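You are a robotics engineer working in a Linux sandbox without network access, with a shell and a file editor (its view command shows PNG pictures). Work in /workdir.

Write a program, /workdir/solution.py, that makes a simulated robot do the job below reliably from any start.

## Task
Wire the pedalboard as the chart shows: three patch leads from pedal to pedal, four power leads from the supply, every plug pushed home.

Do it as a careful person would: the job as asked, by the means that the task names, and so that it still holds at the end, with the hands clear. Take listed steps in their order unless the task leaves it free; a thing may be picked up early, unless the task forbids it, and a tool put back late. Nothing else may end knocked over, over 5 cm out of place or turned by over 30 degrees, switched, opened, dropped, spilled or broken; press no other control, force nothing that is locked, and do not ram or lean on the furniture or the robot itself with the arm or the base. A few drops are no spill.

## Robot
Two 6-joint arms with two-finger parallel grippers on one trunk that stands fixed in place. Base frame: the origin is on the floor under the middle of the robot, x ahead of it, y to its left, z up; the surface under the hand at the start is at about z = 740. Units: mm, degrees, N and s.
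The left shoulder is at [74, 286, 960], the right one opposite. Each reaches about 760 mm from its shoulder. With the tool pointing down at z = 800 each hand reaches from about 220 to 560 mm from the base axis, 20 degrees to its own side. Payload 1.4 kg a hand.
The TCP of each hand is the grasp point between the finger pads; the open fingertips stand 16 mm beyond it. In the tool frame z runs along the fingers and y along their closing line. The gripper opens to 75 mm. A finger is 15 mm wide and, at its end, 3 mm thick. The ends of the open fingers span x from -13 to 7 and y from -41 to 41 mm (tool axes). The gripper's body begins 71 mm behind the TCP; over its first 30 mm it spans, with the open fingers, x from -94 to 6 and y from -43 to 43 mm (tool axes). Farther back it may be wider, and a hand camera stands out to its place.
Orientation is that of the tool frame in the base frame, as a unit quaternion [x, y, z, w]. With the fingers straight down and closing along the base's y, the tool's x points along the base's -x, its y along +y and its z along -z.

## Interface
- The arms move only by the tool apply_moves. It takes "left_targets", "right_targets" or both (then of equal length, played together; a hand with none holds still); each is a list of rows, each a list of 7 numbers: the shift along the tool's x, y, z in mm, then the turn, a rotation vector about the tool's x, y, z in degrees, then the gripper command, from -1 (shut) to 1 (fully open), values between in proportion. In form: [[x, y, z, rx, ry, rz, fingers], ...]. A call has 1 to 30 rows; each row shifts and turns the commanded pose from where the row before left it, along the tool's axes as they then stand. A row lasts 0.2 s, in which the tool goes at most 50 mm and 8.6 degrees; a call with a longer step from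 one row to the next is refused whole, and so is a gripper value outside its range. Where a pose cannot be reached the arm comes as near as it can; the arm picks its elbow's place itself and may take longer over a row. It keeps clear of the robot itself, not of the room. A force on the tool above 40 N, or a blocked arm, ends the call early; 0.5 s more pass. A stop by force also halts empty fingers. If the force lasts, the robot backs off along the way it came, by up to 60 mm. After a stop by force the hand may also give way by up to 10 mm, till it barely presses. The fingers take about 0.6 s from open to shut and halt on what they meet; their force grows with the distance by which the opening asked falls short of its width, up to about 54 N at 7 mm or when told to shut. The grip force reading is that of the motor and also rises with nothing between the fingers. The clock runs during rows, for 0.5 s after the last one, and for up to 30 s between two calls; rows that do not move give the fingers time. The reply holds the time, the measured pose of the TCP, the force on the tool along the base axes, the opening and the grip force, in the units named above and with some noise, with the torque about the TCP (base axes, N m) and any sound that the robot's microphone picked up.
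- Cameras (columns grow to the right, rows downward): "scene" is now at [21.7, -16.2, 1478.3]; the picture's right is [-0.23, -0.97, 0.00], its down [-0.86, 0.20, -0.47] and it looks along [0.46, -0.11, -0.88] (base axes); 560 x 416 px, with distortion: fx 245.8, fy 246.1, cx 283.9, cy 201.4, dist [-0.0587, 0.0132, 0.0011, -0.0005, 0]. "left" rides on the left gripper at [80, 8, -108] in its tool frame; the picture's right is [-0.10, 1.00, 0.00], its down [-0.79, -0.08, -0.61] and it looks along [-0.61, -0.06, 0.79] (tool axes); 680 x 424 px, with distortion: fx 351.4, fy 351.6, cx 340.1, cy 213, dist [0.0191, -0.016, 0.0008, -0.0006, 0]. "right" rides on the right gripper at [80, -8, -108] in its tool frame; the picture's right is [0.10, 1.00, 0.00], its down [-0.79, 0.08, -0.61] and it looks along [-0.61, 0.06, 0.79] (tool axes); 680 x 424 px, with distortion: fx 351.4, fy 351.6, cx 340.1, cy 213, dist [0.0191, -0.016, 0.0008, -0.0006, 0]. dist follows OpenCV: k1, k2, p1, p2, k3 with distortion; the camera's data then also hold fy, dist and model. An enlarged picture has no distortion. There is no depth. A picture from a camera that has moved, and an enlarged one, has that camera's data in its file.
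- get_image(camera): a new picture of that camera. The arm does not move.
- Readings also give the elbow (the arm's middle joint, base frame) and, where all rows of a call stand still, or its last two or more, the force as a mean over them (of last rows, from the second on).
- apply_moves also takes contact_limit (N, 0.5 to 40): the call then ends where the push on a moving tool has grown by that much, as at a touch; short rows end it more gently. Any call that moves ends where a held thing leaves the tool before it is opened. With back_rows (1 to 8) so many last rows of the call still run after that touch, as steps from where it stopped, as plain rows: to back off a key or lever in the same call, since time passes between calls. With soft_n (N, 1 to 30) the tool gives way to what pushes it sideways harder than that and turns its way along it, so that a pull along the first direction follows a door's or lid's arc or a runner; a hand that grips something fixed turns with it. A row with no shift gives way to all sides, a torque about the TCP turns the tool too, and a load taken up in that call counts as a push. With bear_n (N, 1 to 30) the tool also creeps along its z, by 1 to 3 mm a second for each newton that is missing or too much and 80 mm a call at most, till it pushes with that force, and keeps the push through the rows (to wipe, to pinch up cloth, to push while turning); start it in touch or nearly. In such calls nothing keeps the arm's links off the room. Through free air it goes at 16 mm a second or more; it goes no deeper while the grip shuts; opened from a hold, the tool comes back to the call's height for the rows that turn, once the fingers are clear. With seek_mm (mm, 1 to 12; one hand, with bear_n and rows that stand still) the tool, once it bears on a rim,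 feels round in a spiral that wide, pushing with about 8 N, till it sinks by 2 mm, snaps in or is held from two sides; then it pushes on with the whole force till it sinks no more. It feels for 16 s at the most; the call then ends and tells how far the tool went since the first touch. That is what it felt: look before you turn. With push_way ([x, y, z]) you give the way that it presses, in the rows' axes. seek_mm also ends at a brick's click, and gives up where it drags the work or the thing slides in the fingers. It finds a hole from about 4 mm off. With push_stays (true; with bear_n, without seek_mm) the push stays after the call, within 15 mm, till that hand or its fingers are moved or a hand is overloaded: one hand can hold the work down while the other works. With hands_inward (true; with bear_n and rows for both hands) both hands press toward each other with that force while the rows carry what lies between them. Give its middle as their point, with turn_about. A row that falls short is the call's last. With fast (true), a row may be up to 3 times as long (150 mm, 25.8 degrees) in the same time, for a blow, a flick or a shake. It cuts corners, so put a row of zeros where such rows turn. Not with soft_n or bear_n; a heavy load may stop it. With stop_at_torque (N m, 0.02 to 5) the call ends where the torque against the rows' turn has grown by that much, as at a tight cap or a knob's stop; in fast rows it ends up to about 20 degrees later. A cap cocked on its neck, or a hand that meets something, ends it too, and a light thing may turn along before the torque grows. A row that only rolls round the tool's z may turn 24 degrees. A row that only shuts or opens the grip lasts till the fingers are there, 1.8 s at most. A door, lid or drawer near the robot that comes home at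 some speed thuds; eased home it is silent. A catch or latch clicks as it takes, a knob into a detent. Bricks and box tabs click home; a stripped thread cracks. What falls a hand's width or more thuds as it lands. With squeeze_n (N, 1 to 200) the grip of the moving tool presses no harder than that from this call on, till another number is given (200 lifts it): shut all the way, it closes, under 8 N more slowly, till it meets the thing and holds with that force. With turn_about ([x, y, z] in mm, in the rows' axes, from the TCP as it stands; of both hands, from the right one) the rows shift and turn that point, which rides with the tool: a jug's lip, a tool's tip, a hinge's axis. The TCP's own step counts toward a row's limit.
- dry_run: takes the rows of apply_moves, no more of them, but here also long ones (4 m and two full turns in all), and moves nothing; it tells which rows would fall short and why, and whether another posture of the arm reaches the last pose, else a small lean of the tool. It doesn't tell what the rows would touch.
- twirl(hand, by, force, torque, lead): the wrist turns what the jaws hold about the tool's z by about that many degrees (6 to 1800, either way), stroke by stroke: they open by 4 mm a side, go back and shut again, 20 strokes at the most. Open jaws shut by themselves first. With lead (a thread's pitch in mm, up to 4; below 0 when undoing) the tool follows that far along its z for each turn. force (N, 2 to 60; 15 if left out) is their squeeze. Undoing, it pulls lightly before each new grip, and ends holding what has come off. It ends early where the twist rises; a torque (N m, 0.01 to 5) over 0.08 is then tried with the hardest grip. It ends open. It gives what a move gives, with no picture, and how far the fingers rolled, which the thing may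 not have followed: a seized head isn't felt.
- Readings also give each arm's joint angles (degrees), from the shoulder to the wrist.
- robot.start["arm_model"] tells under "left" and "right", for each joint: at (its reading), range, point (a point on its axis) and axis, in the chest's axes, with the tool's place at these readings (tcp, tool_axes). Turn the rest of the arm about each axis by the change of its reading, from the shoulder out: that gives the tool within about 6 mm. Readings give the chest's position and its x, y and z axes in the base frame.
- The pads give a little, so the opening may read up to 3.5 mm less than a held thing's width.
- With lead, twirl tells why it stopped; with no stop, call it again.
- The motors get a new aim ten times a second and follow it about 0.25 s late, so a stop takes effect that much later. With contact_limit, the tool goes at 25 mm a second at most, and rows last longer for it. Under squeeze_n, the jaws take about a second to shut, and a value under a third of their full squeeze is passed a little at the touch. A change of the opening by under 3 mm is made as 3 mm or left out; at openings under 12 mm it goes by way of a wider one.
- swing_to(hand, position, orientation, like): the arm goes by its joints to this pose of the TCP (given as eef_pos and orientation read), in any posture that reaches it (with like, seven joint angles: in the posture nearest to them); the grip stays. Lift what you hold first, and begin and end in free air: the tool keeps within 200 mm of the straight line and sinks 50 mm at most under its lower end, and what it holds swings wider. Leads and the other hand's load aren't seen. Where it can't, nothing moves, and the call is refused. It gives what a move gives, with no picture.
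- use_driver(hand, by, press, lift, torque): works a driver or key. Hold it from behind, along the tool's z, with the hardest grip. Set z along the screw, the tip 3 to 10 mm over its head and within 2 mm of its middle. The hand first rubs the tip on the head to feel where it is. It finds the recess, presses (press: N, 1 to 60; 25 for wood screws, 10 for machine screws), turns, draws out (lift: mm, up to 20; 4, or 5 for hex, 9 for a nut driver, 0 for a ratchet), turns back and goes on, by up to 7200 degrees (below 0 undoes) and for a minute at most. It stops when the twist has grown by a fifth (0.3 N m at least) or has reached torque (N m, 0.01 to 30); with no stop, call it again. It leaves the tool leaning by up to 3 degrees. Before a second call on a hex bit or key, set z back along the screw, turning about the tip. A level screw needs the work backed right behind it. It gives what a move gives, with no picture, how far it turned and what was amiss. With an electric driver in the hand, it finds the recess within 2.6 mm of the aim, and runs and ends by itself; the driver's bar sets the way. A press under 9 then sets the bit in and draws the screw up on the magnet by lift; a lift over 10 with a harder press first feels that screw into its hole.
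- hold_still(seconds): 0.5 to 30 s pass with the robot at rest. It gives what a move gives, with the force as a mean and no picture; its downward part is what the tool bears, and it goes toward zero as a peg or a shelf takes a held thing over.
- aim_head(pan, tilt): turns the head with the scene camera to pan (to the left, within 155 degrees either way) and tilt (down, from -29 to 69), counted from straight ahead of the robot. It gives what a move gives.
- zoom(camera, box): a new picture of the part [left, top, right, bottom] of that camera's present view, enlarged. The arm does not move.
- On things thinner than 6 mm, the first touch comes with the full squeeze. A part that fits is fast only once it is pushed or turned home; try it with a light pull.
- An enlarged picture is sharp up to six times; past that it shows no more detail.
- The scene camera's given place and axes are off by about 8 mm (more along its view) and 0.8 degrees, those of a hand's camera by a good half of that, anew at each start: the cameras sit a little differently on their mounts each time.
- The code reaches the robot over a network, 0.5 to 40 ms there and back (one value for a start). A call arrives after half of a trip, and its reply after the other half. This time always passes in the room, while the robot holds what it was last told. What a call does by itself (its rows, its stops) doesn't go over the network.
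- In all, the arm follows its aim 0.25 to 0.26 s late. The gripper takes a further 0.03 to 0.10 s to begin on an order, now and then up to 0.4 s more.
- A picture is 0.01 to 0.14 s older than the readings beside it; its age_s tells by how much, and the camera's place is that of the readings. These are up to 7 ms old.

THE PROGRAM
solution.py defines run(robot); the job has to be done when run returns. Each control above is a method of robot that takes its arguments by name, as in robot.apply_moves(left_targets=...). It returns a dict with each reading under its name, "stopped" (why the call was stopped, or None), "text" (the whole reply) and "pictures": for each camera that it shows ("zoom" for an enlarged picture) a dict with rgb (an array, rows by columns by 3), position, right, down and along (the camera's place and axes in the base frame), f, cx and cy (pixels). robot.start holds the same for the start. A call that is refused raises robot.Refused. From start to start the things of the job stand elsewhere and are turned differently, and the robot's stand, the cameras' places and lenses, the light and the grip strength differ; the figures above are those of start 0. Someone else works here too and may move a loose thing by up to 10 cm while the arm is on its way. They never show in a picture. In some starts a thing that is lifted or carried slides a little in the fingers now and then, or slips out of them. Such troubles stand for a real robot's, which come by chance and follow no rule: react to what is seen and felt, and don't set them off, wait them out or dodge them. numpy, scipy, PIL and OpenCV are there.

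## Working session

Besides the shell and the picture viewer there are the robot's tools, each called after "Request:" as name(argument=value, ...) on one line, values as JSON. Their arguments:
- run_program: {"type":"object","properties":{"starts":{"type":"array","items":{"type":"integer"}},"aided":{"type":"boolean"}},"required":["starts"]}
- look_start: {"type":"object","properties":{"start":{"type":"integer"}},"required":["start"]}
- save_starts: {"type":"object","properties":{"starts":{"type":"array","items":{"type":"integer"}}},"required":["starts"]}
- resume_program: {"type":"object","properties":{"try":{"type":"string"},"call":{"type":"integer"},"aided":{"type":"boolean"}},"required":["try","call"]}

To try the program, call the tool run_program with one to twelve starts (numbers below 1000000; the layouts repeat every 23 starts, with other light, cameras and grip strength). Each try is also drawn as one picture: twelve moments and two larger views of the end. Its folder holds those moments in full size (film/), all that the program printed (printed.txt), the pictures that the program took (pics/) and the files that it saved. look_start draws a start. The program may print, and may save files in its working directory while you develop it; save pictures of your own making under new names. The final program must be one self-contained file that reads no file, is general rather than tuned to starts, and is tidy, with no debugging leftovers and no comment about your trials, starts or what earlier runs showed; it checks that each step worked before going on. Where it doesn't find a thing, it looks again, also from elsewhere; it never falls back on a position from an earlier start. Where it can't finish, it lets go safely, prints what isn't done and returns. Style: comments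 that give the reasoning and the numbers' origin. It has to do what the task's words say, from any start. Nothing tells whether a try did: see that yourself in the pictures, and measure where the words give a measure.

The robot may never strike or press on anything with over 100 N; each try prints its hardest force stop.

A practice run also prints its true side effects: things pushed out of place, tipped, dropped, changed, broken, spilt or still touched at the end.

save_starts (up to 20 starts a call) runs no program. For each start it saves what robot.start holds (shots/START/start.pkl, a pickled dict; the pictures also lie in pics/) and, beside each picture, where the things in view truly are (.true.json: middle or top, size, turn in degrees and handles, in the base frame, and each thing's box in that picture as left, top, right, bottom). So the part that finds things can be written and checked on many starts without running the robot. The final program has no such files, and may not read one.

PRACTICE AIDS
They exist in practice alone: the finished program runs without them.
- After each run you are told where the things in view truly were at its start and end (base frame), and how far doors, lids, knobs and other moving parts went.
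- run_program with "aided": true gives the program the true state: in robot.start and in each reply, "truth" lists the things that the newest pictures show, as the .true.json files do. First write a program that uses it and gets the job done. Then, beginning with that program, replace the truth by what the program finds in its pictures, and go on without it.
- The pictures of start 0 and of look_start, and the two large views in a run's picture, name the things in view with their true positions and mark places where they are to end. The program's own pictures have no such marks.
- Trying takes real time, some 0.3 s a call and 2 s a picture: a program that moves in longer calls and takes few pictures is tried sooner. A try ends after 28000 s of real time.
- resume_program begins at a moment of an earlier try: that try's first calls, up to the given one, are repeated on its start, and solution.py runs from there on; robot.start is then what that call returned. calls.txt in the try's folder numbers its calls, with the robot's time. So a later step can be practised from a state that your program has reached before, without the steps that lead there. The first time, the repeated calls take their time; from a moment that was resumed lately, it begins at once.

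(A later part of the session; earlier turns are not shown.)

```bash
cd /workdir; ls runs | tail -5; wc -l dev/p*.py; cat runs/031_start0/log.txt
```

```text
028_start1
029_start1
030_start1
031_start0
031_start1
  511 dev/p1.py
  288 dev/p2.py
  248 dev/p3.py
  431 dev/p4.py
 1478 total
board 0.90 53
  look left 27 [-4.4 7.0 -3.2] [-0.1 -5.0 -3.6] res [-0.3 0.0 -0.5] 6
  look left 29 [1.8 4.8 -3.3] [0.3 -0.0 -0.0] res [-0.1 0.0 -0.3] 3
  look left 10 [-1.4 0.7 0.0] [0.3 -0.1 -0.0] res [-0.1 -0.2 0.4] 1
  look left 24 [0.7 0.3 -0.8] [0.0 0.0 0.1] res [0.1 0.2 -0.5] 3
  look left 31 [-0.7 -0.3 0.7] [-0.0 0.0 0.0] res [-0.3 -0.2 0.3] 3
  tips left [1.3 0.2 -1.4 -0.2] [0.5 0.1 -0.6 -0.1] [-1.0 -1.2 4.6 -0.3 -0.3 0.1] [-1.6 -1.3 5.6 -0.3 -0.3 -0.1]
  look right 37 [-6.4 21.1 2.1] [-2.5 -0.4 1.6] res [-0.0 0.0 -0.0] 5
  look right 30 [-3.7 0.3 0.6] [0.2 0.6 0.1] res [-0.0 0.0 -0.0] 2
  look right 27 [0.3 -0.3 0.5] [-0.1 0.0 -0.1] res [0.2 -0.1 0.4] 2
  look right 10 [1.3 0.4 0.6] [-0.0 -0.2 -0.1] res [0.2 0.1 0.8] 5
  look right 22 [1.0 -0.8 -0.0] [-0.1 -0.1 0.0] res [0.3 -0.0 0.2] 3
  tips right [4.0 -0.7 2.5 -0.4] [0.8 -0.3 0.1 0.2] [-3.2 6.1 -1.7 -0.4 -0.4 -0.1] [-3.8 4.9 -1.1 -0.5 -0.4 -0.3]
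== round 1 call 27 t 48.10 real 46.24
slid ([0.1 -0.1 0.0] 0.00)
 lead orange None 1 (([-179.0 299.0] 74 1.17) ([-222.0 119.0] -102 1.14))
 lead orange None 1 (([-216.0 -222.0] -97 1.17) ([-193.0 -37.0] 82 1.16))
 lead blue None 6 (([-234.0 -29.0] -92 1.19) ([-221.0 310.0] 87 1.03))
 lead white None 2 (([-57.0 29.0] -95 1.18) ([-33.0 246.0] 82 1.17))
 lead white None 2 (([-73.0 -74.0] 86 1.18) ([-86.0 -293.0] -92 1.12))
 lead black None 2 (([-112.0 194.0] 87 1.10) ([-125.0 -111.0] -91 1.07))
 lead black None 6 (([-168.0 59.0] -98 1.06) ([-121.0 361.0] 80 0.89))
   <d001>
 step 4.03 orange [-222.5 118.9] -101.74 left (0.00 0.00 2.50) PHASE IN (0 [-178.7 240.2 0.0] 133.63)
    or 4.15 orange [-179.2 299.2] 74.31 left (-8.00 0.00 0.00) DRIVE OUT (6 [-191.1 204.2 0.0] -134.29)
    or 4.73 orange [-179.2 299.2] 74.31 right (0.00 0.00 0.00) DRIVE OUT (6 [-191.1 204.2 0.0] -134.29)
  look left 9 [1.0 1.0 0.3] [0.0 -0.2 0.1] res [0.5 0.5 0.1] 5
  near (([-1.5 3.1] -5.61 0.78))
   <d002>
   <d003>
  hover [1.5 -1.2 0.7] [8.3 0.8 0.7] z -0.33 [2.3 -0.7 0.6] 2.07
     settle [-2.1 -1.1 -7.3] [0.4 0.2 -0.2]
     settle [-0.6 1.0 0.3] [0.3 0.2 -0.2]
     settle [-0.6 1.0 -13.7] [0.3 0.2 -0.2]
     settle [0.2 0.2 0.9] [0.3 0.3 0.1]
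  down [-0.3 0.1 0.9] (0.40 1.50 2.00)
  grip 11.70 [0.1 -0.2 -1.0]
   <d004>
  hold [0.9 -0.6 -0.5] [1.4 0.2 0.1] 2.13 at [9.7 -0.6 -12.7] 11.70
  look left 25 [-0.4 -0.1 -0.2] [-0.1 -0.0 -0.1] res [-0.3 -0.1 -0.2] 3
  target [0.3 0.5 0.1]
   <d005>
  hold [-1.9 0.9 -0.0] [0.1 -0.1 -0.5] 2.04 at [7.9 0.3 -12.7] 11.70
     settle [7.0 -1.6 -1.8] [-0.1 -0.1 0.1]
     settle [0.9 -0.2 1.0] [-0.1 0.1 0.1]
     step -4 [-3.1 -0.9 -0.1]
     step -2.50 [-2.6 -0.7 -0.5]
     step -1 [-0.3 0.6 -0.4]
  mark 46
    F 1.50 [2.1 -0.0 -0.1] [-0.1 0.0 0.1] (-2.70 0.80 -1.10)
    F 4.50 [12.1 -0.5 -0.1] [-0.1 -1.0 0.6] (-4.80 1.40 -3.20)
    F 4.50 [18.1 -0.3 -0.1] [-0.0 -0.5 0.3] (-5.40 0.90 -0.90)
    F 4.50 [18.7 -0.1 -0.4] [0.7 0.5 -0.0] (-8.00 1.10 0.00)
    F 7.50 [19.8 0.1 -0.4] [0.7 0.2 -0.1] (-5.50 0.30 0.80)
    F 10.50 [20.5 -0.3 -0.6] [0.7 0.1 -0.2] (-4.60 -0.80 1.60)
    F 13.50 [28.5 -0.3 0.3] [0.1 -1.0 0.2] (-5.10 3.20 -2.00)
  ! (heard: snap)
    F 13.50 [30.6 -0.1 0.1] [1.1 -0.4 -0.3] (-6.30 1.00 1.70)
    F 8.10 [30.7 0.1 0.1] [1.3 -0.1 -0.3] (-9.00 3.40 0.90)
    F 1.50 [30.6 0.5 0.0] [1.4 -0.1 -0.2] (-0.40 -0.80 1.00)
  pushed PHASE IN True 13.50 30.65
== round 2 call 59 t 95.20 real 124.31
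slid ([0.1 -0.1 0.0] 0.00)
 lead orange None 1 (([-216.0 -222.0] -97 1.17) ([-193.0 -38.0] 82 1.16))
 lead orange PHASE IN 3 (([-178.0 232.0] 146 1.10))
 lead blue None 3 (([-234.0 -29.0] -92 1.18) ([-221.0 310.0] 87 1.04))
 lead white None 2 (([-73.0 -74.0] 86 1.18) ([-86.0 -293.0] -92 1.11))
 lead white None 4 (([-57.0 29.0] -95 1.18) ([-33.0 246.0] 82 1.17))
 lead black None 9 (([-125.0 -111.0] -91 1.06) ([-112.0 194.0] 87 0.82))
 lead black None 14 (([-168.0 59.0] -99 1.06) ([-121.0 361.0] 80 0.89))
   <d006>
 step 2.50 orange [-177.7 232.1] 145.74 right (0.00 0.00 2.50) DRIVE OUT 
  no marks right 0
  near (([-16.8 9.0] -1.63 1.12))
   <d007>
   <d008>
  hover [8.4 1.6 5.0] [-6.6 -0.4 5.0] z 3.97 [-10.5 8.0 -1.7] 1.90
     settle [-3.9 2.3 -3.2] [0.5 -0.1 -0.0]
     settle [0.1 0.0 0.5] [-0.1 -0.1 -0.1]
     settle [0.1 0.0 -13.5] [-0.1 -0.1 -0.1]
     settle [3.1 2.1 3.6] [0.5 -0.4 0.1]
  down [-0.5 -2.3 1.6] (-0.90 0.30 -0.70)
  grip 12.40 [-0.2 0.6 0.5]
   <d009>
  hold [-1.5 -2.1 2.3] [-1.4 -0.3 0.0] 1.44 at [8.0 -2.1 -11.1] 12.40
  look right 17 [3.1 -1.7 -1.6] [-0.5 0.1 -0.2] res [0.3 -0.4 0.2] 16
  target [-0.2 1.0 0.2]
   <d010>
  hold [-1.2 1.8 1.0] [-0.2 0.4 -0.4] 1.75 at [7.0 -0.3 -10.1] 12.40
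     settle [3.8 -1.9 -2.5] [-0.5 -0.4 0.2]
     settle [0.3 -2.7 1.3] [-0.1 0.1 -0.4]
     settle [0.3 1.6 3.3] [0.3 -0.3 0.2]
     step -4 [-4.4 0.8 0.8]
     step -2.50 [-4.2 1.9 -0.3]
     step -1 [-0.5 1.0 0.1]
  mark 82
    F 1.50 [6.5 -1.8 0.4] [-0.0 -0.5 -0.4] (-1.90 -1.50 -0.10)
    F 1.50 [11.5 -2.3 0.5] [-0.3 -0.4 -0.4] (-2.60 -1.50 -0.30)
    F 1.50 [12.8 -2.7 0.3] [-0.9 0.2 -0.1] (-4.30 -2.20 0.70)
    F 4.50 [16.7 -2.6 0.7] [-0.4 -0.4 -0.2] (-3.60 0.90 0.10)
    F 4.50 [18.8 -3.0 0.3] [-0.4 -0.2 -0.2] (-7.00 -1.30 0.70)
    F 7.50 [20.2 -2.9 0.4] [-0.8 0.2 -0.1] (-6.60 -2.60 1.40)
    F 10.50 [20.6 -2.7 0.6] [-0.7 0.1 -0.0] (-1.60 1.60 0.60)
    F 13.50 [21.5 -2.3 0.5] [-0.7 -0.1 -0.1] (-0.70 0.50 0.60)
    F 16.00 [23.3 -3.0 0.6] [-0.9 -0.1 -0.2] (-9.40 -4.50 1.30)
    F 16.00 [26.0 -2.9 0.3] [-0.9 -0.4 -0.3] (-8.90 -6.00 0.80)
    F 16.00 [29.0 -2.7 0.5] [-1.0 -0.5 -0.3] (-7.80 -4.00 1.90)
    F 16.00 [30.1 -3.6 0.8] [-0.9 -0.3 -0.2] (-6.20 0.10 2.40)
  ! (heard: snap)
    F 16.00 [31.7 -2.4 1.5] [-1.0 -0.3 -0.1] (-0.90 3.90 0.40)
    F 9.60 [31.5 -2.7 1.0] [-1.1 -0.2 -0.2] (-3.20 -0.60 1.90)
    F 1.50 [31.6 -3.0 0.8] [-1.0 -0.4 -0.2] (0.80 0.60 1.50)
  pushed DRIVE OUT True 16.00 31.46
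== round 3 call 100 t 162.00 real 221.79
slid ([0.2 -0.1 0.0] -0.00)
 lead orange None 2 (([-216.0 -222.0] -97 1.17) ([-193.0 -37.0] 82 1.16))
 lead blue None 3 (([-234.0 -29.0] -92 1.18) ([-221.0 310.0] 86 1.03))
 lead white None 2 (([-73.0 -74.0] 86 1.18) ([-86.0 -293.0] -92 1.12))
 lead white None 6 (([-57.0 29.0] -96 1.18) ([-33.0 246.0] 82 1.15))
 lead black None 2 (([-112.0 194.0] 87 1.10) ([-125.0 -111.0] -91 1.07))
 lead black None 7 (([-168.0 59.0] -99 1.06) ([-121.0 361.0] 80 0.88))
   <d011>
 step 6.13 orange [-216.1 -221.7] -96.68 right (0.00 0.00 0.00) REVERB IN (5 [-171.9 -125.9 0.0] 137.30)
    or 8.18 blue [-221.0 310.2] 86.46 right (0.00 0.00 0.00) PHASE OUT (0 [-233.7 -4.7 0.0] -90.92)
    or 8.83 orange [-192.6 -37.5] 81.99 right (0.00 0.00 0.00) REVERB IN (4 [-150.6 -150.5 0.0] -232.79)
  no marks right 0
  near (([-2.5 -3.7] -0.45 1.15))
   <d012>
   <d013>
  hover [-0.0 -1.9 -0.1] [0.1 0.1 -0.1] z -1.14 [0.1 0.6 -0.8] 2.11
     settle [0.8 -1.5 -5.7] [-0.2 0.1 -0.2]
     settle [0.1 -0.7 0.3] [-0.0 0.0 0.0]
     settle [0.1 -0.7 -13.7] [-0.0 0.0 0.0]
     settle [1.9 1.7 -1.0] [0.1 0.1 0.2]
  down [-1.4 1.3 -1.0] (-2.50 -1.00 4.40)
  grip 11.90 [1.2 -0.2 0.9]
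   <d014>
  hold [-0.2 0.0 0.1] [-0.1 -0.3 0.3] 2.27 at [7.5 0.0 -11.6] 11.90
  look right 22 [0.3 0.8 -0.3] [-0.0 0.1 -0.0] res [0.2 0.5 -0.1] 4
  target [-0.1 -0.5 0.3]
   <d015>
  hold [0.5 -0.2 1.1] [0.1 0.1 -0.1] 2.49 at [8.1 -0.2 -10.5] 11.90
     settle [5.8 -0.4 -0.1] [0.1 -0.1 0.0]
     settle [2.9 0.0 1.8] [0.1 -0.2 0.0]
     settle [-2.1 0.1 -0.9] [-0.1 0.0 0.1]
     step -4 [-6.1 0.3 -1.5]
     step -2.50 [-2.2 -1.0 1.0]
     step -1 [-2.9 -0.1 -0.9]
  mark 122
    F 1.50 [4.5 -0.0 0.2] [0.0 -0.2 0.1] (-1.20 0.50 -1.40)
    F 1.50 [11.2 0.2 -0.4] [0.1 -0.1 0.2] (-3.60 -1.50 0.20)
    F 1.50 [12.7 0.2 -0.9] [0.3 0.8 0.1] (-5.20 0.40 2.30)
    F 4.50 [12.6 0.8 -0.8] [0.4 0.9 0.2] (-8.50 0.70 1.50)
    F 7.50 [18.8 1.1 -0.4] [0.3 0.5 0.2] (-1.80 -0.70 0.30)
    F 7.50 [19.4 0.6 -0.6] [0.4 1.8 0.2] (-5.10 -0.40 1.80)
    F 10.50 [20.0 0.6 -0.5] [0.4 1.5 0.1] (-3.50 -0.70 4.60)
    F 13.50 [20.6 0.8 -0.7] [0.4 1.5 0.2] (-4.90 -0.60 4.00)
    F 16.00 [21.2 2.4 -0.9] [0.8 1.4 0.5] (-8.70 0.80 2.60)
MISS out of the left arm's reach
== round 4 call 134 t 210.30 real 290.31
slid ([0.2 -0.1 0.0] 0.01)
  look right 20 [-0.1 0.8 -0.1] [-0.0 0.1 -0.1] res [-0.1 0.6 -0.0] 3
  target [0.2 -0.4 0.2]
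   <d016>
  seat REVERB IN [-10.5 -0.2 0.4] [-10.0 -0.1 -0.0] [0.6 1.3 0.2] 2.28
     settle [0.5 2.5 -8.9] [-0.1 0.2 0.2]
     settle [2.2 -0.8 2.3] [0.1 -0.4 -0.0]
     settle [1.4 -0.2 1.7] [0.1 -0.3 -0.1]
     settle [0.1 0.9 -13.5] [-0.2 -0.1 -0.0]
     settle [1.9 0.8 2.0] [-0.0 0.0 0.4]
  down [1.5 -0.2 1.4] (-0.60 -0.10 -0.70)
  grip 12.10 [-1.4 0.1 -1.4]
    F 1.50 [20.3 0.1 0.0] [0.1 0.9 0.1] (-1.20 -1.20 2.00)
    F 4.50 [20.1 0.3 -0.1] [0.2 0.9 0.1] (-7.30 -0.40 1.20)
    F 7.50 [20.1 0.5 -0.4] [0.2 1.0 0.1] (-7.70 0.90 1.90)
    F 10.50 [20.0 1.0 -0.5] [-0.1 1.1 0.0] (-6.50 -1.40 2.60)
    F 13.50 [20.7 1.8 -0.3] [0.1 1.0 0.2] (-7.10 0.10 -0.60)
    F 16.00 [28.9 0.5 1.1] [-0.1 -0.8 0.2] (-1.20 0.20 -0.60)
    F 16.00 [35.2 -0.2 0.7] [-0.3 -0.2 0.6] (-7.70 0.20 0.00)
    F 1.50 [34.9 -0.2 0.5] [-0.3 -0.1 0.7] (-2.90 -0.20 1.00)
  pushed REVERB IN False 16.00 35.19
== round 5 call 157 t 242.70 real 331.18
slid ([7.8 -2.6 0.0] 1.58)
  look right 20 [0.3 0.4 -0.3] [-0.1 0.1 -0.0] res [0.2 0.3 -0.2] 2
  target [-0.1 -0.1 0.4]
   <d017>
  seat REVERB IN [-7.9 0.4 -0.9] [-8.9 0.4 0.0] [-0.3 0.5 -0.5] 2.29
     settle [-0.2 0.1 -7.0] [-0.2 -0.0 -0.0]
     settle [1.2 0.1 1.0] [0.1 0.1 0.1]
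     settle [1.2 0.1 -13.0] [0.1 0.1 0.1]
     settle [0.9 -0.6 2.8] [0.1 -0.0 -0.0]
  down [0.7 -0.6 1.4] (2.50 -0.60 -0.80)
  grip 12.10 [-0.6 0.6 -1.4]
    F 1.50 [21.3 0.2 0.2] [0.0 0.4 -0.1] (-3.50 0.10 0.30)
    F 4.50 [21.2 0.5 0.2] [0.0 0.5 -0.2] (-5.30 -1.00 -0.90)
    F 7.50 [21.2 0.2 0.2] [-0.0 0.5 -0.2] (-4.30 1.00 0.90)
    F 10.50 [21.1 0.3 0.0] [0.0 0.7 -0.2] (-7.40 1.00 0.20)
    F 13.00 [22.2 0.2 0.3] [-0.0 0.6 -0.2] (-5.70 0.60 0.10)
    F 13.00 [22.2 1.3 0.1] [0.2 0.7 0.1] (-6.40 0.70 -0.80)
== round 6 call 176 t 269.00 real 362.22
slid ([0.4 -0.1 0.0] 0.08)
  look right 20 [-0.7 0.4 0.1] [-0.0 0.1 -0.1] res [-0.6 0.4 0.1] 4
  target [0.7 -0.1 0.1]
   <d018>
  seat REVERB IN [-8.6 0.1 0.3] [-8.2 0.1 0.0] [-0.1 1.4 0.1] 2.46
     settle [-0.5 1.3 -8.3] [-0.1 0.1 0.0]
     settle [1.0 -0.5 1.1] [-0.1 -0.1 0.0]
     settle [1.0 -0.5 -12.9] [-0.1 -0.1 0.0]
     settle [-0.9 -0.2 0.2] [-0.1 0.0 0.0]
  down [-0.9 -0.2 0.2] (0.20 0.10 0.10)
  grip 12.10 [0.8 -0.2 -1.0]
    F 1.50 [21.9 0.4 -0.2] [-0.0 0.6 -0.1] (-5.70 -0.90 1.90)
    F 4.50 [21.8 1.1 -0.3] [0.1 0.6 0.1] (-6.30 -0.30 2.30)
    F 7.50 [22.1 1.7 -0.1] [0.2 0.6 0.3] (-2.40 0.80 1.50)
    F 10.50 [22.0 1.7 -0.4] [0.3 0.9 0.2] (-3.40 0.20 3.50)
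    F 13.00 [21.6 1.3 -0.8] [0.3 1.3 0.2] (-11.40 1.10 2.60)
== round 7 call 193 t 291.70 real 389.83
slid ([0.4 -0.2 0.0] 0.08)
 lead orange REVERB IN 5 (([-191.0 -158.0] 147 1.13))
 lead blue None 3 (([-243.0 -20.0] -93 1.17) ([-220.0 319.0] 85 1.04))
 lead white None 5 (([-102.0 -287.0] -95 1.17) ([-83.0 -69.0] 85 1.16))
 lead white None 5 (([-64.0 33.0] -97 1.16) ([-34.0 249.0] 82 1.14))
 lead black None 2 (([-114.0 200.0] 84 1.10) ([-135.0 -105.0] -91 1.05))
 lead black None 5 (([-174.0 66.0] -101 1.05) ([-118.0 367.0] 74 0.93))
   <d019>
 step 7.06 orange [-191.0 -158.0] 147.08 right (180.00 0.00 0.00) None ([-114.6 -66.8 -23.8] -70.00)
  look right 12 [0.6 1.1 0.7] [0.1 -0.2 0.2] res [0.5 0.9 0.4] 18
  near (([-2.4 -0.0] 0.93 1.07))
   <d020>
   <d021>
  hover [1.3 0.9 2.6] [-4.7 -0.4 2.6] z 1.60 [-7.9 7.2 1.8] 2.07
     settle [-3.0 -1.4 -7.7] [-0.1 0.4 -0.1]
     settle [2.4 -1.0 1.1] [-0.1 -0.2 -0.0]
     settle [2.0 0.1 0.6] [0.0 -0.3 0.0]
     settle [0.1 0.1 -14.1] [-0.0 -0.1 0.1]
     settle [1.4 0.2 -0.1] [0.0 -0.2 0.0]
  down [-1.1 -0.9 -0.1] (-1.30 0.50 0.50)
  grip 12.10 [0.9 0.9 -0.3]
     settle [-1.8 0.0 -11.9] [-0.6 -0.2 0.0]
== round 8 call 210 t 316.70 real 422.44
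slid ([0.4 -0.2 0.0] 0.08)
 lead orange REVERB IN 6 (([-115.0 -89.0] 96 1.05))
 lead blue None 3 (([-243.0 -20.0] -93 1.18) ([-220.0 319.0] 85 1.03))
 lead white None 5 (([-64.0 33.0] -97 1.16) ([-34.0 249.0] 82 1.13))
 lead white None 7 (([-102.0 -287.0] -95 1.16) ([-83.0 -69.0] 85 1.17))
 lead black None 6 (([-174.0 66.0] -101 1.06) ([-119.0 367.0] 76 0.92))
 lead black None 8 (([-114.0 200.0] 85 1.09) ([-135.0 -105.0] -92 0.86))
   <d022>
 step 0.48 orange [-114.9 -88.7] 96.15 right (0.00 0.00 0.00) DELAY OUT 
  look right 14 [-0.3 -0.8 -0.2] [0.2 -0.0 0.0] res [-0.3 -0.5 -0.1] 2
  near (([-3.6 12.4] -1.47 0.85))
   <d023>
   <d024>
  hover [4.1 1.7 2.8] [-4.7 -0.6 2.8] z 1.82 [-15.9 8.4 -2.7] 1.95
     settle [-2.5 1.9 -7.7] [0.3 0.4 -0.3]
     settle [2.1 -0.4 2.2] [-0.2 -0.1 0.3]
     settle [0.3 -0.1 1.0] [0.1 -0.0 -0.1]
     settle [0.3 -0.1 -13.0] [0.1 -0.0 -0.1]
     settle [-1.3 -0.3 -1.8] [-0.0 0.5 -0.1]
  down [-0.4 1.2 -0.6] (-0.30 0.50 1.10)
  grip 12.60 [0.7 -0.8 0.1]
   <d025>
  hold [0.1 -1.8 -0.1] [-1.8 -2.0 0.7] 1.62 at [8.4 -1.8 -11.0] 12.60
  look right 25 [-0.6 -0.7 0.4] [-0.0 -0.1 -0.1] res [-0.5 -0.6 0.3] 9
  target [0.4 1.1 -0.6]
   <d026>
  hold [-2.7 1.7 1.3] [-0.7 1.1 -0.1] 1.82 at [5.8 -0.1 -9.4] 12.40
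     settle [9.0 -1.8 -0.5] [-0.3 -1.0 -0.1]
     settle [-2.0 -0.3 -0.7] [0.0 0.3 0.0]
     settle [5.7 -0.7 3.5] [-0.2 -0.8 0.0]
     step -4 [-1.8 -0.3 2.4]
     step -2.50 [-1.1 -0.3 1.7]
     step -1 [-3.6 -0.7 -2.3]
  mark 233
    F 1.50 [3.8 -0.1 1.7] [-0.3 -0.5 0.2] (-2.00 0.90 -0.80)
    F 1.50 [11.3 -0.5 0.8] [-0.2 -0.4 0.1] (-2.30 -0.90 -1.70)
    F 1.50 [13.1 -0.6 0.2] [-0.2 0.5 0.1] (-5.40 -0.90 2.40)
    F 4.50 [17.9 -0.4 0.4] [-0.1 0.3 0.1] (-6.10 -0.70 0.00)
    F 4.50 [19.8 -0.4 0.4] [-0.1 0.6 -0.0] (-9.50 -2.30 3.00)
    F 7.50 [20.3 -0.6 0.3] [-0.3 0.9 -0.0] (-6.20 0.00 2.80)
    F 10.50 [20.2 -0.4 0.0] [-0.4 1.1 -0.0] (-7.70 0.30 3.90)
    F 13.50 [21.1 -0.7 -0.5] [-0.6 1.1 -0.1] (-9.40 0.30 2.10)
    F 14.28 [21.2 -0.4 -0.5] [-0.6 1.0 0.0] (-4.10 -1.10 3.70)
MISS out of the left arm's reach
== round 9 call 245 t 365.10 real 497.95
END calls 245 t 365.10 real 497.95 cpu 22.57
```

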